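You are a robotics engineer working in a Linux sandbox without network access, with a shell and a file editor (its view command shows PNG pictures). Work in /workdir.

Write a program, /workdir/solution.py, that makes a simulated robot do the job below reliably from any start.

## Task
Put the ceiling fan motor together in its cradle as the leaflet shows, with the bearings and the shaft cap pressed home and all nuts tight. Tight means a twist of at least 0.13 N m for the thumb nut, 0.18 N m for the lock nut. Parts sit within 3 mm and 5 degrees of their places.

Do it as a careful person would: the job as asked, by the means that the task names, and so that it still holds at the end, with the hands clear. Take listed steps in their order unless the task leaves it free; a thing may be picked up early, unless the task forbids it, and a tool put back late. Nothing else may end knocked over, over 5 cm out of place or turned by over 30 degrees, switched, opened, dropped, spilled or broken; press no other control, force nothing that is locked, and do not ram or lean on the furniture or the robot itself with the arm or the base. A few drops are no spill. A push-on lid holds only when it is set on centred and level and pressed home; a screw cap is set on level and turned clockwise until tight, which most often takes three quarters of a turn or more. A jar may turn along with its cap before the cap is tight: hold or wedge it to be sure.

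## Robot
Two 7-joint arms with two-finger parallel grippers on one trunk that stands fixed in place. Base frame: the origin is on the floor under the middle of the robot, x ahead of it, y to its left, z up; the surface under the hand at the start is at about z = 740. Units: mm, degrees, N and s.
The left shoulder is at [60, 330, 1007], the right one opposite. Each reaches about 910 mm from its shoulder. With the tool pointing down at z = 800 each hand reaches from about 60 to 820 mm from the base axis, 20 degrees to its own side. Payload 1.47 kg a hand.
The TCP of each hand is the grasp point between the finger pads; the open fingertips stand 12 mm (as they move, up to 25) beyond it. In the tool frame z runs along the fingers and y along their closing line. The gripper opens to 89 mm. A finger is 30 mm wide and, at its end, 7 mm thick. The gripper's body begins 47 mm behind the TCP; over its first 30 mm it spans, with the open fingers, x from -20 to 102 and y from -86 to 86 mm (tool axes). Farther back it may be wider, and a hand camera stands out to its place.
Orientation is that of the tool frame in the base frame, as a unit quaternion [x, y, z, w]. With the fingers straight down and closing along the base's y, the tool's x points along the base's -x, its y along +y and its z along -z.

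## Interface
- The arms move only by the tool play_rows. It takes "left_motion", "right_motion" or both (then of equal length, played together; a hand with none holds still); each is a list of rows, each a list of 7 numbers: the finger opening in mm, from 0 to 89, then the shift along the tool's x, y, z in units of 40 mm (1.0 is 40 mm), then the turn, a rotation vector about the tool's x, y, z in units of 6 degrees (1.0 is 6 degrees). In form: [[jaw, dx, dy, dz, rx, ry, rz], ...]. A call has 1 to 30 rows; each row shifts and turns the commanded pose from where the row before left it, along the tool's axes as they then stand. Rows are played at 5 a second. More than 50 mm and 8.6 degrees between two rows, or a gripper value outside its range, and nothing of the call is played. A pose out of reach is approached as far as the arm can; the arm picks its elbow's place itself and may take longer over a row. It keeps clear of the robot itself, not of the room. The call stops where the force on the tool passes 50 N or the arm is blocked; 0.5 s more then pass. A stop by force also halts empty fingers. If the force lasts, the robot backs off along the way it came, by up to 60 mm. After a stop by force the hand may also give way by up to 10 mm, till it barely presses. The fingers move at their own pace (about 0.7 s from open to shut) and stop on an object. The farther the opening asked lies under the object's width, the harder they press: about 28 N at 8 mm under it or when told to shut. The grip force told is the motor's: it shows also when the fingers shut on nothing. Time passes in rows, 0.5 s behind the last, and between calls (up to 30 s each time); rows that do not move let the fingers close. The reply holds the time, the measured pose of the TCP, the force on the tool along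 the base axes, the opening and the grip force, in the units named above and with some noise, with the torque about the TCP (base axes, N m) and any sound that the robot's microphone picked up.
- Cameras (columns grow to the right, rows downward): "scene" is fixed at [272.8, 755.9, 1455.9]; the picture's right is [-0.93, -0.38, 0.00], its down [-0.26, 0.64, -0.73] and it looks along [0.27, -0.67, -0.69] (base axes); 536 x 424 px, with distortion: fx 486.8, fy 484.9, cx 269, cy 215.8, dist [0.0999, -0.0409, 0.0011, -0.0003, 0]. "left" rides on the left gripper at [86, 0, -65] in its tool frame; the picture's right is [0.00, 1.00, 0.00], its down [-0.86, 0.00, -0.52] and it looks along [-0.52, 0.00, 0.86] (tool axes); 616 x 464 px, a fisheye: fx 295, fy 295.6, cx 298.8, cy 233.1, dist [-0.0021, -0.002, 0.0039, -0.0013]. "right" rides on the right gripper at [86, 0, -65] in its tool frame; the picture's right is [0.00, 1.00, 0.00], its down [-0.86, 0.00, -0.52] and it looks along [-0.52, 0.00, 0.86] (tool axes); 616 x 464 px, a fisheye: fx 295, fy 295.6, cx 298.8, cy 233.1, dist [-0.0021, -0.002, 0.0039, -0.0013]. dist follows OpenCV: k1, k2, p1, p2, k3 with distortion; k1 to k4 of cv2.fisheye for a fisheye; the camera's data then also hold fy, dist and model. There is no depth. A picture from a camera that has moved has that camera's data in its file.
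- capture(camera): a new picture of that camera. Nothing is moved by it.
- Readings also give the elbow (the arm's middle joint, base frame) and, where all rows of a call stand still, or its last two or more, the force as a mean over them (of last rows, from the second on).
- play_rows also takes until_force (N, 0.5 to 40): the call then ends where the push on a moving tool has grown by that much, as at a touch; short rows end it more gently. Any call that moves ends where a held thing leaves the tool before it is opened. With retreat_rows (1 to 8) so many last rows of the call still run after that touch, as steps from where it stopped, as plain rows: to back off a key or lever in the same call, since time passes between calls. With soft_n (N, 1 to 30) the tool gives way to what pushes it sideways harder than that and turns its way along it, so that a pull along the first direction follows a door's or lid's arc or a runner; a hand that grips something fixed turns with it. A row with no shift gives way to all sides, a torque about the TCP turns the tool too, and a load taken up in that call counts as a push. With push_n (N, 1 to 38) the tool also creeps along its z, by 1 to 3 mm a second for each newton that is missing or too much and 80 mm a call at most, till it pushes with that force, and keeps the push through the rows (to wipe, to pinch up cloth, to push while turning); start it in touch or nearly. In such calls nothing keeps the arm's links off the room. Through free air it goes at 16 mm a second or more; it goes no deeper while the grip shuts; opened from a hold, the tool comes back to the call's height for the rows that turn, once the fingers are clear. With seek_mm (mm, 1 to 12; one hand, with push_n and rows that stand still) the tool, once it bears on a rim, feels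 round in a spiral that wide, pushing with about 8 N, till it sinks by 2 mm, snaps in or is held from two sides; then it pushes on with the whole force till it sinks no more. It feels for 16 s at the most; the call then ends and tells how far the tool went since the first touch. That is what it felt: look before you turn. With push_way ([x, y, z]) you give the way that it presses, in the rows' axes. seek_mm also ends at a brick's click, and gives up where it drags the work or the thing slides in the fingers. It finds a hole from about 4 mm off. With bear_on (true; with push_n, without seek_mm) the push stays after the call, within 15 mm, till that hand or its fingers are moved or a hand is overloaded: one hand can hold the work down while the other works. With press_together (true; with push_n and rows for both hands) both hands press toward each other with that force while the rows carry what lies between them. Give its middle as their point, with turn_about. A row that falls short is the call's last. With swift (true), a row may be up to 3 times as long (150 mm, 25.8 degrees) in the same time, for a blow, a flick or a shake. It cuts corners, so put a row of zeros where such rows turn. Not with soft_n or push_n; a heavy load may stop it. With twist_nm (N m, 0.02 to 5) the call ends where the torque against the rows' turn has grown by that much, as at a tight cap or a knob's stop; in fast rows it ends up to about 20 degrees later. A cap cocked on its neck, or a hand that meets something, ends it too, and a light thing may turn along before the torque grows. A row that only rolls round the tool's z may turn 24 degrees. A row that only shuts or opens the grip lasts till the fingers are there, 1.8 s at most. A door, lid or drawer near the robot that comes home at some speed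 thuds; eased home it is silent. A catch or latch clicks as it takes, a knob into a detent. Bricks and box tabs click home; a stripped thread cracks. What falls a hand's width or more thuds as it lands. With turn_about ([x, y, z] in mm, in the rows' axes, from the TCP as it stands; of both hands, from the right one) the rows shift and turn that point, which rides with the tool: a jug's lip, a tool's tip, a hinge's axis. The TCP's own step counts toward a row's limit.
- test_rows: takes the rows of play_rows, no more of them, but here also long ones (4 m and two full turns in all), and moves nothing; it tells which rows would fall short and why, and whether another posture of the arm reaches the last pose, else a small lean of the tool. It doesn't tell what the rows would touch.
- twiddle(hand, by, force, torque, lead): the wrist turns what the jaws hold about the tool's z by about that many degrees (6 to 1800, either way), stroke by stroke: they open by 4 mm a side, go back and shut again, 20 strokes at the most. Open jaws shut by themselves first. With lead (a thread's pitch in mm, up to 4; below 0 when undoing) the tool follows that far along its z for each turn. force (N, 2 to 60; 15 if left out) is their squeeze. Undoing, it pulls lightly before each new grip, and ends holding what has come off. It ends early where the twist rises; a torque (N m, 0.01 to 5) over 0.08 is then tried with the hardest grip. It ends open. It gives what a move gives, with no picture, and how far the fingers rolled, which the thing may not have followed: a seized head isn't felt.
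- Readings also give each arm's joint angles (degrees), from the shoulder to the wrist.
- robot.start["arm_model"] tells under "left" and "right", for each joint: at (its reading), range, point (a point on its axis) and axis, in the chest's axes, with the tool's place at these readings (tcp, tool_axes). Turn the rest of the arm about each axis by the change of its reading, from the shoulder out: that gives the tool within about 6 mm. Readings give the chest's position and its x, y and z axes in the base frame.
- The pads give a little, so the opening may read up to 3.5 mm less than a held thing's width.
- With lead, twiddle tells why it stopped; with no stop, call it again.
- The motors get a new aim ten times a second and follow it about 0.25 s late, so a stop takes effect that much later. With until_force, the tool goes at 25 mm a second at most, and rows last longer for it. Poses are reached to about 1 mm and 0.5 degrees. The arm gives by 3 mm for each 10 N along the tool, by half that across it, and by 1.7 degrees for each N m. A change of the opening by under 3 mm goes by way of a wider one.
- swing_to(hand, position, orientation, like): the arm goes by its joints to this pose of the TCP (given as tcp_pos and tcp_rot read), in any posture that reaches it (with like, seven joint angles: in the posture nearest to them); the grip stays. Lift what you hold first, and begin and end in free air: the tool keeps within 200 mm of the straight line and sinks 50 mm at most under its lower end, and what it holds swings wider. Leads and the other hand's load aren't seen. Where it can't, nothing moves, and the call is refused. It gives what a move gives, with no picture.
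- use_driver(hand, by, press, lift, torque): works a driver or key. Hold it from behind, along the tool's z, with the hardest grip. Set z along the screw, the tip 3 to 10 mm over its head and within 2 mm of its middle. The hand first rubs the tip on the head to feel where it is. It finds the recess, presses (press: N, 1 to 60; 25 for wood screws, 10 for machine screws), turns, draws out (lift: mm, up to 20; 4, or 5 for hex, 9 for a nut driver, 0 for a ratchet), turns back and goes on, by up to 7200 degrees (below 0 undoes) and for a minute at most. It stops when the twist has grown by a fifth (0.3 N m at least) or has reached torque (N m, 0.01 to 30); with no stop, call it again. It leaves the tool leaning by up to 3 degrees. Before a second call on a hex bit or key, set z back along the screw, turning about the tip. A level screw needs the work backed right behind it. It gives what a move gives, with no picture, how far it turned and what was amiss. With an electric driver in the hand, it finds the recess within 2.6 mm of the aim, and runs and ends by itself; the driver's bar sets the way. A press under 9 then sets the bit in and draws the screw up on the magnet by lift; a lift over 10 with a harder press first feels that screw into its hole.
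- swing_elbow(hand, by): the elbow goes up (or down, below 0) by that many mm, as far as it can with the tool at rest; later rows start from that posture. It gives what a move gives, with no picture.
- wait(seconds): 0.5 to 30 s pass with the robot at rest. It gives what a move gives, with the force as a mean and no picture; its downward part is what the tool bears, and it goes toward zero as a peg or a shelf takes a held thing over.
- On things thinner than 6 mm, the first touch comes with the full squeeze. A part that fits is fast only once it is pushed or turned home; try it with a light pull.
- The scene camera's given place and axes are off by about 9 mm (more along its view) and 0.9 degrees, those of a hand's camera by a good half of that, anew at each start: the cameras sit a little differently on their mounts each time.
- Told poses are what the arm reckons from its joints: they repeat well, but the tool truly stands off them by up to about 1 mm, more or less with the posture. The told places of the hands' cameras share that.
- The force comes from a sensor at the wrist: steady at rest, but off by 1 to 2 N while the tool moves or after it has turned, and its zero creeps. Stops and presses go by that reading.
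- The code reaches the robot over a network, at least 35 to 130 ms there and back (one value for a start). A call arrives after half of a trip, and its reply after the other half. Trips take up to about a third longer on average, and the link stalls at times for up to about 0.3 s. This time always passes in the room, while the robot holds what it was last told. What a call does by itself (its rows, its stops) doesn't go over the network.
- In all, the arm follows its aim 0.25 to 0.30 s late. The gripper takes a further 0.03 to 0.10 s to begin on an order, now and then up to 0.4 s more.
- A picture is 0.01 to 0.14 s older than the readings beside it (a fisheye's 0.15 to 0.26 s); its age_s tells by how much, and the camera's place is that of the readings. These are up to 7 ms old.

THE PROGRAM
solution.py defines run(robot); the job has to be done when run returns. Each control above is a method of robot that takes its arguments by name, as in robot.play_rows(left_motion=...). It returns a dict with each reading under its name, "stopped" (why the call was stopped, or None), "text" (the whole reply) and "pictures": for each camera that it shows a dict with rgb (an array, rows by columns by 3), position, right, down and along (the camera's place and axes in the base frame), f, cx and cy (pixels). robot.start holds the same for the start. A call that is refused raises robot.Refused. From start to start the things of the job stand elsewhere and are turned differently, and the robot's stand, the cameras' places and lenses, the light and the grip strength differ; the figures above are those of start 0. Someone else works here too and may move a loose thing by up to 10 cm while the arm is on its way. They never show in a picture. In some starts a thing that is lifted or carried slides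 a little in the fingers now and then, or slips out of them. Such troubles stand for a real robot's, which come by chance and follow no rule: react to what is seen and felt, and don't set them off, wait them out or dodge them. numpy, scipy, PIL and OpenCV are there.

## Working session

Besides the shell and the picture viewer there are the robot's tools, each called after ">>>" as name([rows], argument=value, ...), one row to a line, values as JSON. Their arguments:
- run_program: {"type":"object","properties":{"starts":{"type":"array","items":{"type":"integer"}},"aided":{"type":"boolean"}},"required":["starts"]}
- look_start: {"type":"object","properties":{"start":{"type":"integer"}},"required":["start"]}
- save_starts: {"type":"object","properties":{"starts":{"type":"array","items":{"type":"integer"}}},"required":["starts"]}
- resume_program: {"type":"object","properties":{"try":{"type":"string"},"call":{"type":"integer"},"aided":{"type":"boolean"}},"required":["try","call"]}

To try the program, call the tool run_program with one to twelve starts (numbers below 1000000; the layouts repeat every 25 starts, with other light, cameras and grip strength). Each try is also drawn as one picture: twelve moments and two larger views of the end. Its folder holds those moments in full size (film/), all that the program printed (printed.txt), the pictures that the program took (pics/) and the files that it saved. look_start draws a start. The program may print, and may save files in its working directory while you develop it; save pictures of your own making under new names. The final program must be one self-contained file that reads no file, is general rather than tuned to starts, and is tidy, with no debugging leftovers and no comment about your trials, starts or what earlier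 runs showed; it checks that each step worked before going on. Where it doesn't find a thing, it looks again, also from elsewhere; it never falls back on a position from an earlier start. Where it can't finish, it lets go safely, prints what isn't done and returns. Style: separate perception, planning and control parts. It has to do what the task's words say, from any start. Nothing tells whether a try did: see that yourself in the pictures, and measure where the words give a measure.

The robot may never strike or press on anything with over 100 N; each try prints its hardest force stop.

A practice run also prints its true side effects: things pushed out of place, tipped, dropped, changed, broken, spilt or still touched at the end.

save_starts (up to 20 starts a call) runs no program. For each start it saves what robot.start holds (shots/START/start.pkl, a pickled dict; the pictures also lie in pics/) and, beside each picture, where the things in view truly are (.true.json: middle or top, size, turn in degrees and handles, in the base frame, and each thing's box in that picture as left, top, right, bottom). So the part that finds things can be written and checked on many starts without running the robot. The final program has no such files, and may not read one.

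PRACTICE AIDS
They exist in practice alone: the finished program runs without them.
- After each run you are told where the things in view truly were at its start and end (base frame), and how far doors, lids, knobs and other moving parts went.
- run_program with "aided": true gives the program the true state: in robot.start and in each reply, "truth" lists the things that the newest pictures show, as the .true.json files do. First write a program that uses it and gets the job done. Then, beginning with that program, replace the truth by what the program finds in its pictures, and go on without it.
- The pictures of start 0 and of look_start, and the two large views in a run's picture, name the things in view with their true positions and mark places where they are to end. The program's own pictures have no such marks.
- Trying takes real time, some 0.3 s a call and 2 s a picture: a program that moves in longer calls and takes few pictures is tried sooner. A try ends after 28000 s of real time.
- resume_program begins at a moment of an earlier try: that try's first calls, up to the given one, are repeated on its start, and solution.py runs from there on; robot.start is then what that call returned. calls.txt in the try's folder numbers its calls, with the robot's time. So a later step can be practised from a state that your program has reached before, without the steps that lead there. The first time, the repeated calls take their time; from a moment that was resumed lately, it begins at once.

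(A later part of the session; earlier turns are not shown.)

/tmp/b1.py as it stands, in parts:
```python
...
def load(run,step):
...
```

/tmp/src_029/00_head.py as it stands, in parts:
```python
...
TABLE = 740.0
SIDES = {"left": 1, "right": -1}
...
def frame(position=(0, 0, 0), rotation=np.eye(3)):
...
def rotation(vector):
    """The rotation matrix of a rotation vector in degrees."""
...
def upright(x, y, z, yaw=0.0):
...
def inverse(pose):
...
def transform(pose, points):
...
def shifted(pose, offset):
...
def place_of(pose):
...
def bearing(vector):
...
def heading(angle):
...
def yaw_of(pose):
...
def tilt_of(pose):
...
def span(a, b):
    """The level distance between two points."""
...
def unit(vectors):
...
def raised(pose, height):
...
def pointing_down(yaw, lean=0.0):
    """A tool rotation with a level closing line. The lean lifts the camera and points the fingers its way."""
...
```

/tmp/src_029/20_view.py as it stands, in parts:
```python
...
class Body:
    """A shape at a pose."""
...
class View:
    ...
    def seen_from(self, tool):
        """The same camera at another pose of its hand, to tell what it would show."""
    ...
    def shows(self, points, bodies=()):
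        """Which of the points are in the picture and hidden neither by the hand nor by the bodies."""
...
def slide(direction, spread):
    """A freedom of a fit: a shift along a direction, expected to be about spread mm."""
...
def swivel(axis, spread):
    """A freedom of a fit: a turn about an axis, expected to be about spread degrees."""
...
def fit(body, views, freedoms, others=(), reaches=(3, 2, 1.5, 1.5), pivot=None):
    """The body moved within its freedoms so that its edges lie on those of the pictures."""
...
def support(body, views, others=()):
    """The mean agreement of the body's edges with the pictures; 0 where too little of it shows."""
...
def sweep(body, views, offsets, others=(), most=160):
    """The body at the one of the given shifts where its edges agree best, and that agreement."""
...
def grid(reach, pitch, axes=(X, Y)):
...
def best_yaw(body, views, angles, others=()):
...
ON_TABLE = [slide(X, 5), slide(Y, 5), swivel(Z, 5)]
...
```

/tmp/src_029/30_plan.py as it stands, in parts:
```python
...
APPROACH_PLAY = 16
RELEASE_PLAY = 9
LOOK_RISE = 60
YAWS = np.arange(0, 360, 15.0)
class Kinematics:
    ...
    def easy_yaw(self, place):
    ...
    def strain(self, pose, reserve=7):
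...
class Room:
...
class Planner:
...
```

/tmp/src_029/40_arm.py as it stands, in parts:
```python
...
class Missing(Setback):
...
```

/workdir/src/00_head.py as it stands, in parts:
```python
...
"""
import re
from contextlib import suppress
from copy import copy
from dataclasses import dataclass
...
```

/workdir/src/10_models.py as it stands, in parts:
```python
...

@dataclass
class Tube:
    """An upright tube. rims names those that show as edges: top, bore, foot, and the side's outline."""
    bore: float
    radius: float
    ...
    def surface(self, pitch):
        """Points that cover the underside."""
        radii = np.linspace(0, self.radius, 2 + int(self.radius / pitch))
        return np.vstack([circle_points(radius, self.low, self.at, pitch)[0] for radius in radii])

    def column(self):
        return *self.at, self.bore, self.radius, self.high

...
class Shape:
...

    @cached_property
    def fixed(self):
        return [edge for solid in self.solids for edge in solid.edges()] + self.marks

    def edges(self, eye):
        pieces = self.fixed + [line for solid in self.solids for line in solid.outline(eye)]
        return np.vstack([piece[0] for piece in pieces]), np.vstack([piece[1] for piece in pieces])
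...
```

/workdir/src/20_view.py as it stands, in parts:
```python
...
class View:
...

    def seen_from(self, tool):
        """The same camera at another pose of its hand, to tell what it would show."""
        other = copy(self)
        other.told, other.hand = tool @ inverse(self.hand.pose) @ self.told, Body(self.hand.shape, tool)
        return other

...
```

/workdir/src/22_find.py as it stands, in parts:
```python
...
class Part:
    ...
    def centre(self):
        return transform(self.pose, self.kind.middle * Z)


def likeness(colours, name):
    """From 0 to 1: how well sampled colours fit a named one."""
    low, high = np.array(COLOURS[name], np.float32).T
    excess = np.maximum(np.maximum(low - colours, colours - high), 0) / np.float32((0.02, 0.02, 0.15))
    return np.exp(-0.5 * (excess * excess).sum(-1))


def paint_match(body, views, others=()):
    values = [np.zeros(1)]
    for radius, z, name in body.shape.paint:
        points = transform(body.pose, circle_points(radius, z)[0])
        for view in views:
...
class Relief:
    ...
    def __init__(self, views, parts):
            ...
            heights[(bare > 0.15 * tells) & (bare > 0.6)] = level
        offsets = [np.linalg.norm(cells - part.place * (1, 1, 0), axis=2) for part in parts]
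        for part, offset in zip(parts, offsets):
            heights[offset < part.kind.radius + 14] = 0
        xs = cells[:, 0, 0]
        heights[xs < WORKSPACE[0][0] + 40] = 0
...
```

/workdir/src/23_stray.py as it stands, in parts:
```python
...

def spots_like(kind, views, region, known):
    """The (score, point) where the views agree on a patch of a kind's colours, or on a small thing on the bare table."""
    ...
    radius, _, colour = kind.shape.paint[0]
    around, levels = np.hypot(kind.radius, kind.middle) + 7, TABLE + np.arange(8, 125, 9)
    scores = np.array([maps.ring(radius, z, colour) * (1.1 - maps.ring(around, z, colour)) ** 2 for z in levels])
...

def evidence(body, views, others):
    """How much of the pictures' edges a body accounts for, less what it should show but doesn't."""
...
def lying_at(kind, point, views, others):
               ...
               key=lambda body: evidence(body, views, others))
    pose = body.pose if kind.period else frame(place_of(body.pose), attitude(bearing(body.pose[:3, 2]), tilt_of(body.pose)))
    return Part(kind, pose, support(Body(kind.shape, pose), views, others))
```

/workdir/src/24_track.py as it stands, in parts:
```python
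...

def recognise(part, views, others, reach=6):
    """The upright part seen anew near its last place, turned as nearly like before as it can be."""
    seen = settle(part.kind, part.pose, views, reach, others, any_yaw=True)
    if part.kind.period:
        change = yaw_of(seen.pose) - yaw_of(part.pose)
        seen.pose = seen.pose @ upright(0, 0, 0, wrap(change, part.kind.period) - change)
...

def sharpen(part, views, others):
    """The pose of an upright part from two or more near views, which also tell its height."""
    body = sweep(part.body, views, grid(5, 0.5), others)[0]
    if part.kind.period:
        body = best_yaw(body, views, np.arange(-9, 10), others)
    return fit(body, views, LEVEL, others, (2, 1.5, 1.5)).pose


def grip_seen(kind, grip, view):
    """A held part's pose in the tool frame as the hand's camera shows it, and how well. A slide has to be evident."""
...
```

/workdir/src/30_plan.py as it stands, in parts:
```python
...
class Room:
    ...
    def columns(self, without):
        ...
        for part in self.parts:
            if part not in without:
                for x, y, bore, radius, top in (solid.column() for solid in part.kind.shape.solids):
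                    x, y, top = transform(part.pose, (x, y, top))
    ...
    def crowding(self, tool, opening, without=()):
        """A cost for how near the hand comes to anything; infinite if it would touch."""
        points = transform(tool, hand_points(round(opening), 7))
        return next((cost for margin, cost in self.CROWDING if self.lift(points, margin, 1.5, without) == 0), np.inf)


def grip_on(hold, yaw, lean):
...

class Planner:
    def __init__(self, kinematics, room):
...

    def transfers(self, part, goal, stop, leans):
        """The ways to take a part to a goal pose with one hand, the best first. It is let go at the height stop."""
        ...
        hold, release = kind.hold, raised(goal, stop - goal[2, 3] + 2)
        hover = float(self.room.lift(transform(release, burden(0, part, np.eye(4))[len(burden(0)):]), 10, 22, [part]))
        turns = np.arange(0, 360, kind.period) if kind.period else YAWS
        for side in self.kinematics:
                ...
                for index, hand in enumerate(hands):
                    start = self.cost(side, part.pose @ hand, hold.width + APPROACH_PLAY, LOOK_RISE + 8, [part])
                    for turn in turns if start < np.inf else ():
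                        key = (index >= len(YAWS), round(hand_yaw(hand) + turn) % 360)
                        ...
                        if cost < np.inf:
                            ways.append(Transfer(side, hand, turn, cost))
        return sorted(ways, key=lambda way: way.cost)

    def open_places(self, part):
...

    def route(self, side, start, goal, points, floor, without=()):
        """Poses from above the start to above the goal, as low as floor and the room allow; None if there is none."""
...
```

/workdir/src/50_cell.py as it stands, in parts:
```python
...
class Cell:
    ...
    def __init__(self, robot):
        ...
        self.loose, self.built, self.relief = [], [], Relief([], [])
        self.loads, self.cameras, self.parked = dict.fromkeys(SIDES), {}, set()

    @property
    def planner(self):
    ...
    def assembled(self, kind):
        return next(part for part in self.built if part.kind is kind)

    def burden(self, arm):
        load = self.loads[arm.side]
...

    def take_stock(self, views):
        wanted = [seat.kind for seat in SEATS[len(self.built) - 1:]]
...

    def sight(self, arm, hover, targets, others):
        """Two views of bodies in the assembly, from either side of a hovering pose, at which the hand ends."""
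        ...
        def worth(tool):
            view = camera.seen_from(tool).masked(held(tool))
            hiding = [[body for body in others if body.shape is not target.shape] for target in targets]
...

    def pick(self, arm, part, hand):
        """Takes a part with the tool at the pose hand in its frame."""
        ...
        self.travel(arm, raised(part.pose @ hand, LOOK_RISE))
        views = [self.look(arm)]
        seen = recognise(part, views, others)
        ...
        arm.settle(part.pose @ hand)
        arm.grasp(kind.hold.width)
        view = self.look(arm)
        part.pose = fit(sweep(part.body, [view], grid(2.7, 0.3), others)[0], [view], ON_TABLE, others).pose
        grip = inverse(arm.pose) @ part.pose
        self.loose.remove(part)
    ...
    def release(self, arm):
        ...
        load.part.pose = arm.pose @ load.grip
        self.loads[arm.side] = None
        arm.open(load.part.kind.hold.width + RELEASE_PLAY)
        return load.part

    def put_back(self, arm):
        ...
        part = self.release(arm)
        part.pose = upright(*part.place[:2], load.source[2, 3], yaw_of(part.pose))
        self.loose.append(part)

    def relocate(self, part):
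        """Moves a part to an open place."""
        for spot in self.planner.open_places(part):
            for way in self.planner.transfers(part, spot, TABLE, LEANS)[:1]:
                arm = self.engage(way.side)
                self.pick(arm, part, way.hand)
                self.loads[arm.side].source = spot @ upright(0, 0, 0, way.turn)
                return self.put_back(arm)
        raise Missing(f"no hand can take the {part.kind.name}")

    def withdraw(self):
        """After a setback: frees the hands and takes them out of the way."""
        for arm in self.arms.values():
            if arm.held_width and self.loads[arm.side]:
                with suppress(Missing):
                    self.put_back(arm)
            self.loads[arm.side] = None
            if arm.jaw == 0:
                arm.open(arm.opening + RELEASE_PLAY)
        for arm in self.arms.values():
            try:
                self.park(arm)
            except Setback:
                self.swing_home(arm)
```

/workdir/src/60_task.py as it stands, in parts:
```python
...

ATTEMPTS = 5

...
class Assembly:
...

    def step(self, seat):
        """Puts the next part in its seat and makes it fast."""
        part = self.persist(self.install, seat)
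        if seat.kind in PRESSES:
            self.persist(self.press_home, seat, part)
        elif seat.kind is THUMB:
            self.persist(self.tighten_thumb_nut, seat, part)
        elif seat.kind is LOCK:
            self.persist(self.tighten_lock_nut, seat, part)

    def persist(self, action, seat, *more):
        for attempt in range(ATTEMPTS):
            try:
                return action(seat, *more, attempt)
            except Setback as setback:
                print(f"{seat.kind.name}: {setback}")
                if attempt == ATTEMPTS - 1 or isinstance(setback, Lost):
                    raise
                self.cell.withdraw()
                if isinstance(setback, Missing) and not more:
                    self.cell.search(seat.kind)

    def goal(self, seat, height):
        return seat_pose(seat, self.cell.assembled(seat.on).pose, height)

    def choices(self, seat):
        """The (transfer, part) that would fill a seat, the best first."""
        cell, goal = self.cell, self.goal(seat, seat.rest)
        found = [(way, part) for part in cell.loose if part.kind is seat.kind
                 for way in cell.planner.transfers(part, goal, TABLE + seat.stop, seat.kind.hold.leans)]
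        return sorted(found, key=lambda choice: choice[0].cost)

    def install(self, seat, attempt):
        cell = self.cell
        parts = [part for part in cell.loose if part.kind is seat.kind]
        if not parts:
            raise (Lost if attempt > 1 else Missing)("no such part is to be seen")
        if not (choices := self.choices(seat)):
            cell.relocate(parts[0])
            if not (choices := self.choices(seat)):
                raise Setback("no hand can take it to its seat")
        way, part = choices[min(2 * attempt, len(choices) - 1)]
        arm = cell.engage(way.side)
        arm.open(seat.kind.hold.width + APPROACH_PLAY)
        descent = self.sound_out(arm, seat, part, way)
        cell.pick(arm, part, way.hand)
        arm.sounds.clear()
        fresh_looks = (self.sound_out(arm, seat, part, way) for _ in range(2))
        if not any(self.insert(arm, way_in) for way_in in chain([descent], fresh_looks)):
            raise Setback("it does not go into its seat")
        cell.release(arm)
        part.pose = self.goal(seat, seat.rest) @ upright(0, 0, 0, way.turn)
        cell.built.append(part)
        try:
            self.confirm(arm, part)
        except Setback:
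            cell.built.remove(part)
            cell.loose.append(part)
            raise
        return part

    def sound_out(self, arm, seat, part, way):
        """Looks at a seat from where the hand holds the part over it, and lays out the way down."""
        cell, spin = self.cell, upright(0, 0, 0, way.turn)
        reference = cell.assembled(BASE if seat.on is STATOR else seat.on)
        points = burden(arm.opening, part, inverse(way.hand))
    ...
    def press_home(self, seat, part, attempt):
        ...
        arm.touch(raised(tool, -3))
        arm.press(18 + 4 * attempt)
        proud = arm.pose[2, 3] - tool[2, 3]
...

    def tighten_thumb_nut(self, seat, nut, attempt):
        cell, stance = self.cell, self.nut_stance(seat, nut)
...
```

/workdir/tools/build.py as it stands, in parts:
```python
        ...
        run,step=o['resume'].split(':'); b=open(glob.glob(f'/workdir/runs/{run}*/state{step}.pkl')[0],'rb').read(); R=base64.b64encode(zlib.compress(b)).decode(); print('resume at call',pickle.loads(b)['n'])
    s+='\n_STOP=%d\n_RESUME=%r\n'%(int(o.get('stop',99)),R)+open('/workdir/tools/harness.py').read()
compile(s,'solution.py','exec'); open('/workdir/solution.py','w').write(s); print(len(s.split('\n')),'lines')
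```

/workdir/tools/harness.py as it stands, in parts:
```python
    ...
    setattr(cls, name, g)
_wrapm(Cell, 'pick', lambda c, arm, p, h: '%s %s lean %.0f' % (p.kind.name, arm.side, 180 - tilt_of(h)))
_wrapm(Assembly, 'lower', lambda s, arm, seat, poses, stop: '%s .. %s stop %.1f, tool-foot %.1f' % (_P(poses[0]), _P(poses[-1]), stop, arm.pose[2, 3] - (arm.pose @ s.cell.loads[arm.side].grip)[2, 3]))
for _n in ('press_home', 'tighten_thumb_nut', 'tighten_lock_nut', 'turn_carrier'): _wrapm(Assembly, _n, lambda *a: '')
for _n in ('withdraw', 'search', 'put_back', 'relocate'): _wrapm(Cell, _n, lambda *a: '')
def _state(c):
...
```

View /workdir/view/a.png

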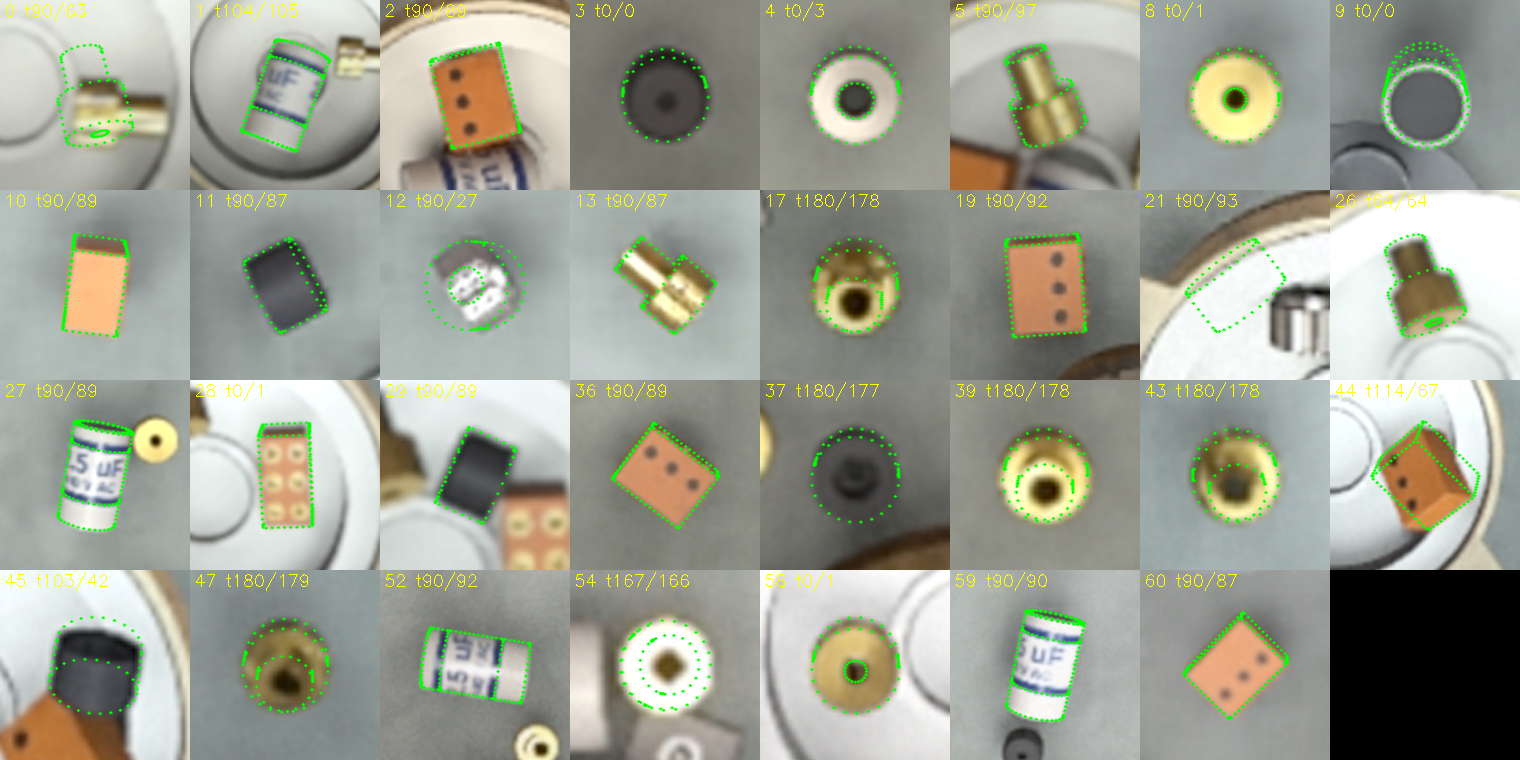

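```bash
cd /workdir && python3 - <<'E'
import sys; sys.path.insert(0,'tools')
from ed import *
# ---- models
R('00','import re\n','import re\nfrom collections import Counter\n')
R('10','''        """Points that cover the underside."""
        radii = np.linspace(0, self.radius, 2 + int(self.radius / pitch))
        return np.vstack([circle_points(radius, self.low, self.at, pitch)[0] for radius in radii])
''','''        """Points that cover both ends."""
        radii = np.linspace(0, self.radius, 2 + int(self.radius / pitch))
        return np.vstack([circle_points(radius, z, self.at, pitch)[0] for radius in radii for z in (self.low, self.high)])
''')
R('10','''    def edges(self, eye):
        pieces''','''    @cached_property
    def surface(self):
        return np.vstack([solid.surface(12) for solid in self.solids])

    def edges(self, eye):
        pieces''')
# ---- view
R('20','''    def seen_from(self, tool):
        """The same camera at another pose of its hand, to tell what it would show."""
        other = copy(self)
        other.told, other.hand = tool @ inverse(self.hand.pose) @ self.told, Body(self.hand.shape, tool)
''','''    def seen_from(self, tool, opening):
        """The same camera at another pose of its hand, to tell what it would show."""
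        other = copy(self)
        other.told, other.hand = tool @ inverse(self.hand.pose) @ self.told, Body(hand_shape(opening), tool)
''')
R('22','''        return transform(self.pose, self.kind.middle * Z)
''','''        return transform(self.pose, self.kind.middle * Z)

    @property
    def surface(self):
        return transform(self.pose, self.kind.shape.surface)

    @property
    def askew(self):
        return tilt_of(self.pose) > 3

    @property
    def toppled(self):
        return tilt_of(self.pose) > 45
''')
R('22','''        offsets = [np.linalg.norm(cells - part.place * (1, 1, 0), axis=2) for part in parts]
        for part, offset in zip(parts, offsets):
            heights[offset < part.kind.radius + 14] = 0
''','''        offsets = [np.linalg.norm(cells - part.centre * (1, 1, 0), axis=2) for part in parts]
        for part, offset in zip(parts, offsets):
            heights[offset < part.kind.radius + 14 + part.toppled * part.kind.middle] = 0
''')
R('23','TABLE + np.arange(8, 125, 9)','TABLE + np.arange(8, 172, 9)')
D('23','def spots_like','def evidence','''def spots_like(kind, views, region, known, near):
    """Points where the views agree on a patch of a kind's colour, or on a small thing on the bare table.

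    The plainest ones, and those nearest to a place, come first.
    """
    maps, found = ColourMaps(views, region), []
    radius, _, colour = kind.shape.paint[0]
    around, levels = np.hypot(kind.radius, kind.middle) + 7, TABLE + np.arange(8, 172, 9)
    scores = np.array([maps.ring(radius, z, colour) * (1.1 - maps.ring(around, z, colour)) ** 2 for z in levels])
    if kind.radius < 15:
        odd = (1 - maps.ring(6, levels[0], "table")) * (maps.ring(6, levels[0], "any") > 0.8)
        scores[0] = np.maximum(scores[0], 0.7 * odd * maps.ring(around, TABLE, "table"))
    rivals = [part for part in known if part.kind is kind or part.kind.radius < 20]
    for level, row, column in zip(*np.nonzero((scores == ndimage.maximum_filter(scores, (7, 9, 9))) & (scores > 0.1))):
        point = maps.cells[row, column] + levels[level] * Z
        if all(span(point, part.centre) > part.kind.radius + 5 for part in rivals):
            found.append((scores[level, row, column] / (1 + (span(point, near) / 120) ** 2), point))
    return [point for _, point in sorted(found, key=lambda spot: -spot[0])]


''')
D('23','''    pose = body.pose if kind.period''',None,'''    pose = body.pose if kind.period else frame(place_of(body.pose), attitude(bearing(body.pose[:3, 2]), tilt_of(body.pose)))
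    if tilt_of(pose) < 5:
        pose = upright(*pose[:2, 3], next((z for z in kind.floors if abs(z - pose[2, 3]) < 3), pose[2, 3]), yaw_of(pose))
    return Part(kind, pose, support(Body(kind.shape, pose), views, others))


def stray_near(kind, point, views, known, others):
    """The part that near views show at a point or a little off it; None if they show none."""
    reach = 50 + kind.radius
    spots = spots_like(kind, views, point[:2, None] + (-reach, reach), known, point)
    found = [lying_at(kind, spot, views, others) for spot in spots[:1] or [point]]
    return next((part for part in found if part.merit > 0.22), None)
''')
# ---- track
R('24','''

def recognise(part, views, others, reach=6):
    """The upright part seen anew near its last place, turned as nearly like before as it can be."""
    seen =''','''ASKEW = [slide(X, 3), slide(Y, 3), slide(Z, 1), swivel(X, 1), swivel(Y, 1), swivel(Z, 2)]


def refit(part, views, others, reach, freedoms):
    """The pose of a part that has at most slid a little. One that lies askew may also have rocked."""
    body = sweep(part.body, views, grid(reach, reach / 10), others)[0]
    if part.askew:
        return fit(body, views, ASKEW, others, pivot=transform(body.pose, part.kind.middle * Z)).pose
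    if part.kind.period and len(views) > 1:
        body = best_yaw(body, views, np.arange(-9, 10), others)
    return fit(body, views, freedoms, others, (2, 1.5, 1.5)).pose


def recognise(part, views, others, reach=6):
    """The part seen anew near its last place, turned as nearly like before as it can be."""
    if part.askew:
        pose = refit(part, views, others, reach, ASKEW)
        return Part(part.kind, pose, support(Body(part.kind.shape, pose), views, others))
    seen =''')
D('24','def sharpen','def grip_seen','''def sharpen(part, views, others):
    """The pose of a part from two or more near views, which also tell its height."""
    return refit(part, views, others, 5, LEVEL)


''')
# ---- plan
R('30','''            if part not in without:
                for x, y''','''            if part in without:
                continue
            if part.askew:
                points, centre = part.surface, part.centre
                found.append((*centre[:2], 0, np.hypot(*(points - centre).T[:2]).max(), points[:, 2].max()))
            else:
                for x, y''')
R('30','''        points = transform(tool, hand_points(round(opening), 7))
        return''','''        points = transform(tool, hand_points(round(opening), 7))
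        if points[:, 2].min() < TABLE + 1:
            return np.inf
        return''')
D('30','def burden','class Planner','''def lowest(points):
    return points[:, 2].min()


def righting_grip(part, closing, width, lean):
    """The best (cost, hand, turn) for taking a toppled part along a closing line and with a lean.

    hand is the tool's pose in the part's frame, and turn the part's rotation once the hand has
    leant over to set it up. A part that stands on its head only gets onto its side that way.
    """
    kind, tip = part.kind, fingertip(width)
    across = unit(np.cross(Z, closing))
    taking = np.array([across, closing, np.cross(across, closing)]).T @ rotation(Y * lean)
    turn = min((pointing_down(0, other) @ taking.T @ part.pose[:3, :3] for other in range(-30, 58, 5)), key=tilt_of)
    left = max(tilt_of(turn) - 90 * (tilt_of(part.pose) > 135), 0)
    barrel = kind.shape.solids[-1].middle_line()
    corners = np.array(list(product((-15, 15), (-width / 2 - 8, width / 2 + 8), [tip])))
    floor, found = max(lowest(part.surface), TABLE), [(np.inf, None, None)]
    for aside, depth in product((0, -5, 5, -10, 10), range(-2, 13, 2)):
        tool = frame(transform(part.pose, barrel.mean(0)) - taking @ (aside, 0, tip - depth), taking)
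        hand = inverse(part.pose) @ tool
        x, _, z = transform(inverse(hand), barrel).T
        held = np.sum((abs(x) < 14) & (z < tip - 1.5) & (z > tip - 25))
        fall = max(lowest(kind.shape.surface @ turn.T) - lowest(transform(hand, corners) @ turn.T) + 2, 0)
        if held >= 5 and lowest(transform(tool, corners)) > floor + 2:
            found.append(((left ** 2 / 10 + fall ** 2) * (min(kind.height, 25) / 60) ** 2 + 20 / held, hand, turn))
    return min(found, key=lambda grip: grip[0])


def righting_grips(part):
    """The (cost, hand, turn, width) of the grips that would set a toppled part up."""
    widths = TERMINAL_WIDTHS if part.kind is TERMINAL else dict.fromkeys(YAWS, part.kind.hold.width)
    for (yaw, width), lean in product(widths.items(), (-30, -20, -10, 5, 25, 45, 55)):
        closing = part.pose[:3, :3] @ heading(yaw)
        if abs(closing[2]) < (0.45 if part.kind is TERMINAL else 0.14):
            cost, hand, turn = righting_grip(part, closing, width, lean)
            if cost < 15:
                yield cost, hand, turn, width


def burden(opening, part=None, grip=None):
    """Points on the hand and on what it holds, in the tool frame."""
    points = hand_points(round(opening), 14)
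    return np.vstack([points, transform(grip, part.kind.shape.surface)]) if part else points


@dataclass
class Transfer:
    """A way to move a part: the hand, its pose in the part's frame, its opening, and the part's pose in its goal's frame."""
    side: str
    hand: np.ndarray
    width: float
    spin: np.ndarray
    cost: float


''')
R('30','''        hover = float(self.room.lift(transform(release, burden(0, part, np.eye(4))[len(burden(0)):]), 10, 22, [part]))
''','''        hover = float(self.room.lift(transform(release, kind.shape.surface), 10, 22, [part]))
''')
R('30','''                    start = self.cost(side, part.pose @ hand, hold.width + APPROACH_PLAY, LOOK_RISE + 8, [part])
''','''                    start = self.taking_cost(side, part, hand, hold.width)
''')
R('30','''ways.append(Transfer(side, hand, turn, cost))
        return sorted(ways, key=lambda way: way.cost)
''','''ways.append(Transfer(side, hand, hold.width, upright(0, 0, 0, turn), cost))
        return sorted(ways, key=lambda way: way.cost)

    def rightings(self, part, goal):
        """The ways to take a toppled part to a goal on the table and to turn it up on the way, the best first."""
        ways = []
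        for (cost, hand, turn, width), (side, arm) in product(righting_grips(part), self.kinematics.items()):
            start = cost + self.taking_cost(side, part, hand, width)
            points = burden(width, part, inverse(hand))
            for yaw in arm.easy_yaw(place_of(goal)) + np.arange(-135, 136, 45) if start < np.inf else ():
                tool = frame(place_of(goal), rotation(Z * yaw) @ turn) @ hand
                tool = raised(tool, TABLE - lowest(transform(tool, points)))
                total = start + self.cost(side, raised(tool, 3), width + RELEASE_PLAY, 40, [part])
                total += abs(arm.roll(tool) - arm.roll(part.pose @ hand)) / 200
                if total < np.inf:
                    ways.append(Transfer(side, hand, width, inverse(goal) @ tool @ inverse(hand), total))
        return sorted(ways, key=lambda way: way.cost)
''')
R('30','''    def transfers(self, part''','''    def taking_cost(self, side, part, hand, width):
        tool = part.pose @ hand
        if lowest(transform(tool, burden(width))) < TABLE + 1:
            return np.inf
        return self.cost(side, tool, width + APPROACH_PLAY, LOOK_RISE + 8, [part]) + 8 * abs(tool[2, 1])

    def transfers(self, part''')
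R('30','''        if points[:, 2].min() < TABLE + 1:
            return np.inf
        return next''','''        return next''')
R('30','''    def route(self''','''    def viewpoints(self, side, camera, point, size):
        """Poses of the open hand from which its camera sees a thing at a point from near, and from up to four sides."""
        arm, mount, found = self.kinematics[side], transform(inverse(camera.hand.pose), camera.eye), []
        for angle in arm.easy_yaw(point) + np.array([135, 45, -45, -135]):
            choices = [(np.inf, None)]
            for away, roll, lean in product((90, 40), (0, -45, 45, -90, 90), (0, 15, 31, 45)):
                turn = pointing_down(arm.easy_yaw(point) + roll, lean)
                eye = point + (away + size) * heading(angle) + (125 + 1.5 * size) * Z
                tool = self.clear_of_all(frame(eye - turn @ mount, turn), burden(89))
                view = camera.seen_from(tool, 89)
                if view.shows(point + grid(size + 8, (size + 8) / 2)).all() and lowest(transform(tool, burden(89))) > TABLE + 35:
                    choices.append((arm.strain(raised(tool, 40)) + (view.eye[2] - eye[2] - away) / 30, tool))
            found.append(min(choices, key=lambda choice: choice[0]))
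        return [tool for cost, tool in found if cost < np.inf]

    def route(self''')
R('10','''    def column(self):
        return *self.at, self.bore''','''    def middle_line(self):
        return line_points((*self.at, self.low), (*self.at, self.high), 1)[0]

    def column(self):
        return *self.at, self.bore''')
R('10','''    def column(self):
        return *np.add''','''    def middle_line(self):
        return line_points((0, 0, self.low[2]), (0, 0, self.high[2]), 1)[0]

    def column(self):
        return *np.add''')
R('12','''

@dataclass
class Thread''','''
# The terminal block's width by the bearing of the closing line in its frame.
TERMINAL_WIDTHS = {0: 15.8, 90: 29.8, 180: 15.8, 270: 29.8}


@dataclass
class Thread''')
# ---- cell
R('50','''        self.loads, self.cameras, self.parked = dict.fromkeys(SIDES), {}, set()
''','''        self.loads, self.cameras, self.parked = dict.fromkeys(SIDES), {}, set()
        self.handled = None
''')
R('50','camera.seen_from(tool).masked','camera.seen_from(tool, arm.opening).masked')
D('50','    def take_stock','    def sight','''    def still_needed(self):
        return [seat.kind for seat in SEATS[len(self.built) - 1:]]

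    def at_hand(self, kind):
        return [part for part in self.loose if part.kind is kind]

    def take_stock(self, views):
        self.loose = find_parts(views, self.still_needed(), self.built)
        self.relief = Relief(views, self.loose + self.built)

    def forget_handled(self):
        """The part that was last dealt with is no longer taken to be where it was."""
        for parts in (self.loose, self.built):
            if self.handled in parts:
                parts.remove(self.handled)

    def examine(self, kind, point):
        """The part that near views show about a point, whichever way it lies; None if they show none."""
        stops = {side: self.planner.viewpoints(side, self.cameras[side], point, kind.radius) for side in SIDES}
        side = max(SIDES, key=lambda side: len(stops[side]) + SIDES[side] * point[1] / 200 - 0.4 * (side in self.parked))
        arm, views = self.engage(side), []
        for tool in stops[side]:
            self.travel(arm, tool)
            arm.open(89)
            views.append(self.look(arm))
        known = [part for part in self.loose + self.built if part is not self.handled]
        return stray_near(kind, point, views, known, self.bodies()) if len(views) > 1 else None

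    def search(self, kind):
        """Looks the table over anew for one more part of a kind, and closely at what might be it."""
        trusted, views = self.at_hand(kind), []
        near = (self.handled or self.built[0]).centre
        for survey in SURVEYS:
            views += sum(self.overview(survey).values(), [])
            self.take_stock(views)
            new = [part for part in self.at_hand(kind) if all(span(part.place, old.place) > 8 for old in trusted)]
            self.loose = [part for part in self.loose if part not in new]
            self.relief = Relief(views, self.loose + self.built)
            leads = [part.centre for part in new if span(part.place, near) < 250]
            leads += spots_like(kind, views, WORKSPACE, self.loose + self.built, near)[:3] + [part.centre for part in new]
            for index, point in enumerate(leads):
                if all(span(point, other) > 25 for other in leads[:index]) and (part := self.examine(kind, point)):
                    self.loose.append(part)
                    self.relief = Relief(views, self.loose + self.built)
                    return
        raise Lost(f"a {kind.name} is not to be found")

''')
D('50','    def pick(','        views = [self.look(arm)]','''    def pick(self, arm, part, way):
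        """Takes a part up, after a last look at where it lies."""
        kind, hand, others = part.kind, way.hand, self.bodies()
        self.handled = part
        arm.open(way.width + APPROACH_PLAY)
        self.travel(arm, raised(part.pose @ hand, LOOK_RISE))
''')
R('50','''        arm.grasp(kind.hold.width)
        view = self.look(arm)
        part.pose = fit(sweep(part.body, [view], grid(2.7, 0.3), others)[0], [view], ON_TABLE, others).pose
''','''        arm.grasp(way.width)
        view = self.look(arm)
        part.pose = refit(part, [view], others, 2.7, ON_TABLE)
''')
R('50','''        arm.open(load.part.kind.hold.width + RELEASE_PLAY)
''','''        arm.open(arm.held_width + RELEASE_PLAY)
''')
R('50','''        part.pose = upright(*part.place[:2], load.source[2, 3], yaw_of(part.pose))
        self.loose.append(part)
''','''        part.pose = frame((*part.place[:2], load.source[2, 3]), load.source[:3, :3])
        self.loose.append(part)
''')
D('50','    def relocate','    def withdraw','''    def relocate(self, part):
        """Moves a part to an open place, and turns it up if it is toppled."""
        planner = self.planner
        for spot in planner.open_places(part):
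            for way in (planner.rightings(part, spot) if part.toppled else planner.transfers(part, spot, TABLE, LEANS))[:1]:
                arm = self.engage(way.side)
                self.pick(arm, part, way)
                self.loads[arm.side].source = spot @ way.spin
                return self.put_back(arm)
        raise Missing(f"no hand can take the {part.kind.name}")

    def set_up(self, part):
        """Turns a toppled part up, a quarter turn at a time."""
        for _ in range(4):
            self.handled = part
            self.relocate(part)
            if not (seen := self.examine(part.kind, part.centre)):
                raise Missing("it is not where it was set down")
            part.pose = seen.pose
            if not part.toppled:
                return
        raise Setback("it does not stay upright")

''')
R('50','''            self.loads[arm.side] = None
            if arm.jaw == 0:''','''            if load := self.loads[arm.side]:
                load.part.pose, self.loads[arm.side] = arm.pose @ load.grip, None
            if arm.jaw == 0:''')
# ---- task
R('60','ATTEMPTS = 5','ATTEMPTS = 8')
D('60','    def step(','    def goal(','''    def step(self, seat):
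        """Puts the next part in its seat and makes it fast. After a setback it starts again from where things stand."""
        cell, number, setbacks = self.cell, len(self.cell.built), Counter()
        for attempt in range(ATTEMPTS):
            try:
                if attempt:
                    cell.withdraw()
                if len(cell.built) == number:
                    self.install(seat, setbacks[number])
                return self.fasten(seat, cell.built[number], setbacks[number + 1])
            except Lost:
                raise
            except Setback as setback:
                print(f"{seat.kind.name}: {setback}")
                setbacks[len(cell.built)] += 1
                if isinstance(setback, Missing):
                    cell.forget_handled()
        raise Setback(f"the {seat.kind.name} could not be fitted")

    def fasten(self, seat, part, attempt):
        if seat.kind in PRESSES:
            self.press_home(seat, part, attempt)
        elif seat.kind is THUMB:
            self.tighten_thumb_nut(seat, part)
        elif seat.kind is LOCK:
            self.tighten_lock_nut(seat, part, attempt)

''')
D('60','    def choices(','    def sound_out','''    def choices(self, seat):
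        """The (transfer, part) that would fill a seat, the best first."""
        cell, goal = self.cell, self.goal(seat, seat.rest)
        found = [(way, part) for part in cell.at_hand(seat.kind)
                 for way in cell.planner.transfers(part, goal, TABLE + seat.stop, seat.kind.hold.leans)]
        return sorted(found, key=lambda choice: choice[0].cost)

    def lies_in(self, seat, part):
        return (not part.askew and span(part.place, place_of(self.goal(seat, seat.rest))) < 5
                and seat.home - 2.5 < part.place[2] - TABLE < seat.stop)

    def install(self, seat, attempt):
        """Brings a part into its seat, unless it has fallen into it."""
        cell, kind = self.cell, seat.kind
        while len(cell.at_hand(kind)) < cell.still_needed().count(kind):
            cell.search(kind)
        for part in cell.at_hand(kind):
            if self.lies_in(seat, part):
                cell.loose.remove(part)
                cell.built.append(part)
                cell.handled = part
                return
            if part.toppled:
                cell.set_up(part)
        if not (choices := self.choices(seat)):
            cell.handled = cell.at_hand(kind)[0]
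            cell.relocate(cell.handled)
            if not (choices := self.choices(seat)):
                raise Setback("no hand can take it to its seat")
        way, part = choices[min(2 * attempt, len(choices) - 1)]
        arm = cell.engage(way.side)
        arm.open(way.width + APPROACH_PLAY)
        descent = self.sound_out(arm, seat, part, way)
        cell.pick(arm, part, way)
        arm.sounds.clear()
        fresh_looks = (self.sound_out(arm, seat, part, way) for _ in range(2))
        if not any(self.insert(arm, way_in) for way_in in chain([descent], fresh_looks)):
            raise Setback("it does not go into its seat")
        cell.release(arm)
        part.pose = self.goal(seat, seat.rest) @ way.spin
        cell.built.append(part)
        self.confirm(arm, part)

''')
R('60','''        cell, spin = self.cell, upright(0, 0, 0, way.turn)
''','''        cell, spin = self.cell, way.spin
''')
R('60','arm.press(18 + 4 * attempt)','arm.press(min(18 + 4 * attempt, 34))')
R('60','def tighten_thumb_nut(self, seat, nut, attempt):','def tighten_thumb_nut(self, seat, nut):')
R('tools/harness.py',"_wrapm(Cell, 'pick', lambda c, arm, p, h: '%s %s lean %.0f' % (p.kind.name, arm.side, 180 - tilt_of(h)))","_wrapm(Cell, 'pick', lambda c, arm, p, w: '%s %s lean %.0f cost %.1f %s' % (p.kind.name, arm.side, 180 - tilt_of(p.pose @ w.hand), w.cost, _P(p.pose)))\n_wrapm(Cell, 'examine', lambda c, k, p: '%s %s' % (k.name, p))\n_wrapf('lying_at', lambda r, k, p, v, o: '%s %s at %s: %s centre %s m%.2f %s' % (k.name, _N(v), p, _P(r.pose), r.centre, r.merit, _T(k, r.centre)))\n_wrapf('spots_like', lambda r, *a: ' '.join(map(str, r[:5])))")
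R('tools/harness.py',"'put_back', 'relocate')","'put_back', 'relocate', 'set_up')")
E
cat > /tmp/b7.py <<'E'
exec(open('/tmp/b1.py').read())
loose,built,pl=load('029_start401',7)
cam=lview('029_start401',list(looks('029_start401')[1])[3])
for kind,tilt,roll in((THUMB,90,0),(THUMB,180,0),(THUMB,70,0),(CAP,90,0),(CAP,180,0),(LOCK,90,0),(CAPACITOR,90,0),(CAPACITOR,180,0),(TERMINAL,90,0),(TERMINAL,90,90),(TERMINAL,180,0),(RED,90,0),(BLUE,90,0)):
  for az in (0,100,200):
    pose=frame((470,-200,0),attitude(az,tilt,roll)); part=Part(kind,pose); part.pose=raised(pose,TABLE-lowest(part.surface)); t0=time.time()
    pl.room.parts=loose+built+[part]
    spot=pl.open_places(part)[0]; ways=pl.rightings(part,spot)
    if not ways: print(kind.name,tilt,roll,az,'NONE',len(list(righting_grips(part)))); continue
    w=ways[0]; a=part.pose@w.hand; g=spot@w.spin; b=g@w.hand
    ln=lambda t:(180-tilt_of(t))*np.sign(t[2,0])
    print('%-14s t%3d r%2d az%3d: %d ways c%.1f %s lean %.0f->%.0f roll %.0f->%.0f left t%.0f fall %.1f w%.0f tips %.1f  %.1fs'%(kind.name,tilt,roll,az,len(ways),w.cost,w.side,ln(a),ln(b),pl.kinematics[w.side].roll(a),pl.kinematics[w.side].roll(b),tilt_of(g),lowest(transform(g,kind.shape.surface))-TABLE,w.width,lowest(transform(a,burden(w.width)))-TABLE,time.time()-t0), 'route',pl.route(w.side,raised(a,20),raised(b,22),burden(w.width,part,inverse(w.hand)),TABLE+20,[part]) is not None)
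for pt in((470,-200,750),(740,-100,750),(582,20,800),(330,-100,750),(800,-330,750)):
    t0=time.time(); vs=pl.viewpoints('right',cam,np.array(pt,float),10); print(pt,[np.round(cam.seen_from(t,89).eye-pt).astype(int).tolist()+[round(180-tilt_of(t)),round(pl.kinematics['right'].roll(t))] for t in vs],time.time()-t0)
E
python3 /tmp/b7.py
```

```text
thumb nut      t 90 r 0 az  0: 20 ways c5.9 right lean -30->55 roll -17->-93 left t5 fall 0.0 w19 tips 2.8  0.1s route True
thumb nut      t 90 r 0 az100: 51 ways c5.5 right lean 55->-30 roll -102->-87 left t5 fall 0.0 w19 tips 3.1  0.2s route True
thumb nut      t 90 r 0 az200: 32 ways c6.7 left lean -30->55 roll -106->-92 left t5 fall 0.0 w19 tips 2.8  0.1s route True
thumb nut 180 0 0 NONE 0
thumb nut 180 0 100 NONE 0
thumb nut 180 0 200 NONE 0
thumb nut      t 70 r 0 az  0: 32 ways c4.4 right lean -30->40 roll -17->-93 left t0 fall 0.0 w19 tips 3.5  0.1s route True
thumb nut      t 70 r 0 az100: 76 ways c3.7 right lean 45->-25 roll -101->-87 left t0 fall 0.0 w19 tips 4.2  0.2s route True
thumb nut      t 70 r 0 az200: 54 ways c5.0 left lean 55->-15 roll 74->89 left t0 fall 0.0 w19 tips 3.3  0.1s route True
shaft cap      t 90 r 0 az  0: 32 ways c8.4 right lean -10->55 roll -17->-92 left t25 fall 0.9 w20 tips 2.3  0.2s route True
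shaft cap      t 90 r 0 az100: 72 ways c8.6 right lean -10->55 roll 80->136 left t25 fall 0.9 w20 tips 2.3  0.3s route True
shaft cap      t 90 r 0 az200: 50 ways c9.4 left lean -10->55 roll -106->-91 left t25 fall 0.9 w20 tips 2.3  0.2s route True
shaft cap      t180 r 0 az  0: 835 ways c11.4 right lean 25->-30 roll -48->-43 left t125 fall 2.9 w20 tips 2.1  3.1s route True
shaft cap      t180 r 0 az100: 852 ways c11.4 right lean 25->-30 roll 52->43 left t125 fall 2.9 w20 tips 2.1  3.1s route True
shaft cap      t180 r 0 az200: 840 ways c11.4 right lean 25->-30 roll 47->43 left t125 fall 2.9 w20 tips 2.1  3.8s route True
lock nut       t 90 r 0 az  0: 33 ways c7.5 right lean -20->55 roll -17->-92 left t15 fall 0.2 w24 tips 3.0  0.2s route True
lock nut       t 90 r 0 az100: 75 ways c7.3 right lean 45->-30 roll -100->-44 left t15 fall 2.6 w24 tips 3.2  0.3s route True
lock nut       t 90 r 0 az200: 52 ways c7.8 left lean -20->55 roll -106->-91 left t15 fall 0.2 w24 tips 3.0  0.2s route True
capacitor      t 90 r 0 az  0: 16 ways c4.2 right lean -30->55 roll -16->-92 left t5 fall 0.0 w26 tips 2.5  0.1s route True
capacitor      t 90 r 0 az100: 53 ways c4.7 right lean -30->55 roll 78->137 left t5 fall 0.0 w26 tips 2.5  0.2s route True
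capacitor      t 90 r 0 az200: 17 ways c8.1 left lean -20->55 roll -105->-91 left t15 fall 0.0 w26 tips 2.7  0.1s route True
capacitor      t180 r 0 az  0: 980 ways c3.2 right lean 55->-30 roll -64->-46 left t95 fall 0.0 w26 tips 11.8  4.5s route True
capacitor      t180 r 0 az100: 947 ways c3.2 right lean 55->-30 roll -69->-46 left t95 fall 0.0 w26 tips 11.8  4.4s route True
capacitor      t180 r 0 az200: 970 ways c3.2 right lean 55->-30 roll -59->-46 left t95 fall 0.0 w26 tips 11.8  4.6s route True
terminal block t 90 r 0 az  0: 17 ways c7.4 right lean -30->55 roll -17->-93 left t5 fall 0.0 w30 tips 2.2  0.2s route True
terminal block t 90 r 0 az100: 38 ways c7.0 right lean 55->-30 roll -101->-87 left t5 fall 0.0 w30 tips 3.9  0.2s route True
terminal block t 90 r 0 az200: 22 ways c8.4 left lean -30->55 roll -106->-92 left t5 fall 0.0 w30 tips 2.2  0.1s route True
terminal block t 90 r90 az  0: 17 ways c4.5 right lean -30->55 roll -17->-92 left t5 fall 0.0 w16 tips 3.3  0.1s route True
terminal block t 90 r90 az100: 35 ways c4.3 right lean 55->-30 roll -101->-88 left t5 fall 0.0 w16 tips 5.7  0.2s route True
terminal block t 90 r90 az200: 19 ways c5.8 left lean 55->-30 roll 75->134 left t5 fall 0.0 w16 tips 5.7  0.1s route True
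terminal block t180 r 0 az  0: 93 ways c4.1 right lean 55->-30 roll -110->-89 left t95 fall 0.0 w16 tips 2.7  0.6s route True
terminal block t180 r 0 az100: 91 ways c4.6 right lean -30->55 roll -7->-91 left t95 fall 0.0 w16 tips 2.8  0.6s route True
terminal block t180 r 0 az200: 84 ways c3.9 right lean 55->-30 roll -90->-89 left t95 fall 0.0 w16 tips 2.7  0.5s route True
red bearing    t 90 r 0 az  0: 54 ways c5.7 right lean -20->55 roll -17->-91 left t15 fall 0.0 w32 tips 3.6  0.3s route True
red bearing    t 90 r 0 az100: 92 ways c5.7 right lean 45->-30 roll -100->-44 left t15 fall 2.5 w32 tips 2.5  0.4s route True
red bearing    t 90 r 0 az200: 69 ways c7.0 left lean -20->55 roll -106->-91 left t15 fall 0.0 w32 tips 3.6  0.2s route True
blue bearing   t 90 r 0 az  0: 33 ways c6.7 right lean -20->55 roll -17->-91 left t15 fall 0.0 w34 tips 5.1  0.3s route True
blue bearing   t 90 r 0 az100: 55 ways c5.6 right lean 45->-30 roll -100->-89 left t15 fall 1.7 w34 tips 4.0  0.3s route True
blue bearing   t 90 r 0 az200: 30 ways c11.7 left lean 5->55 roll -107->-46 left t40 fall 0.0 w34 tips 14.5  0.2s route True
(470, -200, 750) [[89, -46, 140, 0, 9], [-46, -89, 140, 0, -93], [-89, 46, 140, 0, 93], [46, 89, 140, 0, -10]] 0.20166945457458496
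(740, -100, 750) [[45, -22, 140, 0, 3], [-44, -90, 140, 0, -44], [-90, 44, 140, 0, 44], [44, 90, 140, 31, -53]] 0.23990941047668457
(582, 20, 800) [[98, -19, 140, 0, -44], [-19, -98, 140, 0, -44], [-98, 19, 140, 0, 44], [19, 98, 140, 0, 44]] 0.2396221160888672
(330, -100, 750) [[100, -8, 140, 0, -44], [-8, -100, 140, 0, -93], [-100, 8, 140, 0, 94], [8, 100, 140, 0, 43]] 0.19295644760131836
(800, -330, 750) [[35, -35, 140, 15, -46], [-71, -71, 149, 0, -44], [-71, 71, 144, 0, 44], [71, 71, 140, 31, 42]] 0.23184442520141602
```

```bash
cd /workdir && python3 - <<'E'
import sys; sys.path.insert(0,'tools')
from ed import *
D('30','    left = max(tilt_of(turn) - 90','def righting_grips','''    short, care = tilt_of(turn), min(kind.height, 25) / 60
    if tilt_of(part.pose) > 135:
        short, care = max(short - 100, 0), 0.3
    barrel = kind.shape.solids[-1].middle_line()
    corners = np.array(list(product((-15, 15), (-width / 2 - 8, width / 2 + 8), [tip])))
    floor, found = max(lowest(part.surface), TABLE) + 2, [(np.inf, None, None)]
    for aside, spare in product((0, -4, 4, -8, 8, -11, 11), (0, 2, 4, 7)):
        tool = frame(transform(part.pose, barrel.mean(0)) - taking @ (aside, 0, tip), taking)
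        depth = min((floor - lowest(transform(tool, corners))) / taking[2, 2], 12) - spare
        hand = inverse(part.pose) @ shifted(tool, depth * taking[:, 2])
        x, _, z = transform(inverse(hand), barrel).T
        held = np.sum((abs(x) < 14) & (z < tip - 1.5) & (z > tip - 25))
        fall = max(lowest(kind.shape.surface @ turn.T) - lowest(transform(hand, corners) @ turn.T) + 2, 0)
        if held >= 5:
            found.append(((short ** 2 / 10 + fall ** 2) * care ** 2 + 20 / held, hand, turn))
    return min(found, key=lambda grip: grip[0])


''')
R('30','product(widths.items(), (-30, -20, -10, 5, 25, 45, 55))','product(widths.items(), (-30, -20, -10, 0, 25, 35, 45, 55))')
R('30','dict.fromkeys(YAWS, part.kind.hold.width)','dict.fromkeys(YAWS[::2], part.kind.hold.width)')
E
sed -i 's/for az in (0,100,200)/for az in (100,)/; /^for pt/,$d' /tmp/b7.py; python3 /tmp/b7.py
```

```text
thumb nut      t 90 r 0 az100: 63 ways c5.6 right lean 55->-30 roll -101->-43 left t5 fall -0.0 w19 tips 3.1  0.3s route True
thumb nut      t180 r 0 az100: 653 ways c8.1 right lean 45->-30 roll 53->45 left t105 fall 3.8 w19 tips 2.0  3.0s route True
thumb nut      t 70 r 0 az100: 88 ways c3.5 right lean 45->-25 roll -101->-88 left t0 fall 0.0 w19 tips 2.0  0.3s route True
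shaft cap      t 90 r 0 az100: 84 ways c8.1 right lean -10->55 roll 80->136 left t25 fall -0.0 w20 tips 2.0  0.3s route True
shaft cap      t180 r 0 az100: 770 ways c8.0 right lean 45->-30 roll 53->43 left t105 fall 3.6 w20 tips 2.0  3.2s route True
lock nut       t 90 r 0 az100: 87 ways c6.9 right lean -20->55 roll 80->136 left t15 fall 1.8 w24 tips 2.0  0.4s route True
capacitor      t 90 r 0 az100: 66 ways c3.8 right lean -30->55 roll 78->92 left t5 fall 0.0 w26 tips 2.0  0.3s route True
capacitor      t180 r 0 az100: 743 ways c2.4 right lean 45->-30 roll 54->47 left t105 fall 0.0 w26 tips 4.6  3.6s route True
terminal block t 90 r 0 az100: 43 ways c5.2 right lean 55->-30 roll -101->-87 left t5 fall 0.0 w30 tips 2.0  0.3s route True
terminal block t 90 r90 az100: 38 ways c4.3 right lean 55->-30 roll -101->-88 left t5 fall 0.0 w16 tips 4.3  0.2s route True
terminal block t180 r 0 az100: 153 ways c4.0 right lean 45->-30 roll 84->89 left t105 fall 0.0 w30 tips 3.4  0.8s route True
red bearing    t 90 r 0 az100: 105 ways c5.6 right lean 45->-30 roll -100->-44 left t15 fall 3.1 w32 tips 2.0  0.4s route True
blue bearing   t 90 r 0 az100: 59 ways c5.5 right lean 45->-30 roll -100->-89 left t15 fall 2.4 w34 tips 3.4  0.4s route True
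```

```bash
cd /workdir && cat > tools/x_right.py <<'E'


def _drop(cell, arm, hover, rng, lo=0.0, hi=0.8):
    load = cell.loads[arm.side]
    route = cell.planner.route(arm.side, arm.pose, hover, cell.burden(arm), TABLE + 20)
    rows = rows_along([arm.pose, *route], 0, 20); cut = int(len(rows) * rng.uniform(lo, hi)); w = arm.held_width
    rows = rows[:cut] + [[w + 7, *r[1:]] for r in rows[cut:cut + 3]]
    arm.held_width = None; arm.jaw = w + 7; arm.play(rows + arm.still(3)); arm.open(0)
    _L('DROP', load.part.kind.name, 'at', place_of(arm.pose @ load.grip))


def run(robot):
    cell = Cell(robot); cell.get_acquainted(); base = cell.assembled(BASE)
    rng = np.random.default_rng(int(abs(cell.loose[0].place[0]) * 100))
    for kind in [THUMB] + list(rng.permutation([CAPACITOR, TERMINAL, CAP, LOCK]))[:3]:
        try:
            seat = [s for s in SEATS if s.kind is kind][0]
            goal = seat_pose(seat, base.pose, seat.rest)
            found = sorted([(w, p) for p in cell.at_hand(kind) for w in cell.planner.transfers(p, goal, TABLE + seat.stop, kind.hold.leans)], key=lambda c: c[0].cost)
            if not found: continue
            way, part = found[0]; arm = cell.engage(way.side); cell.pick(arm, part, way)
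            hover = cell.planner.clear_of_all(seat_pose(seat, base.pose, seat.entry) @ way.spin @ way.hand, cell.burden(arm))
            _drop(cell, arm, hover, rng, 0.1, 0.45)
        except Setback as s:
            print(kind.name, 'before:', s)
        for attempt in range(2):
            try:
                cell.withdraw(); cell.forget_handled()
                while len(cell.at_hand(kind)) < cell.still_needed().count(kind): cell.search(kind)
                tilts = [round(tilt_of(p.pose)) for p in cell.at_hand(kind)]
                for part in cell.at_hand(kind):
                    if part.toppled: cell.set_up(part)
                print(kind.name, 'found', max(tilts), 'now', _T(kind, cell.at_hand(kind)[-1].place)); break
            except Setback as s:
                print(kind.name, s)
    cell.withdraw()
E
python3 tools/build.py exp=tools/x_right.py
```

```text
2349 lines
```

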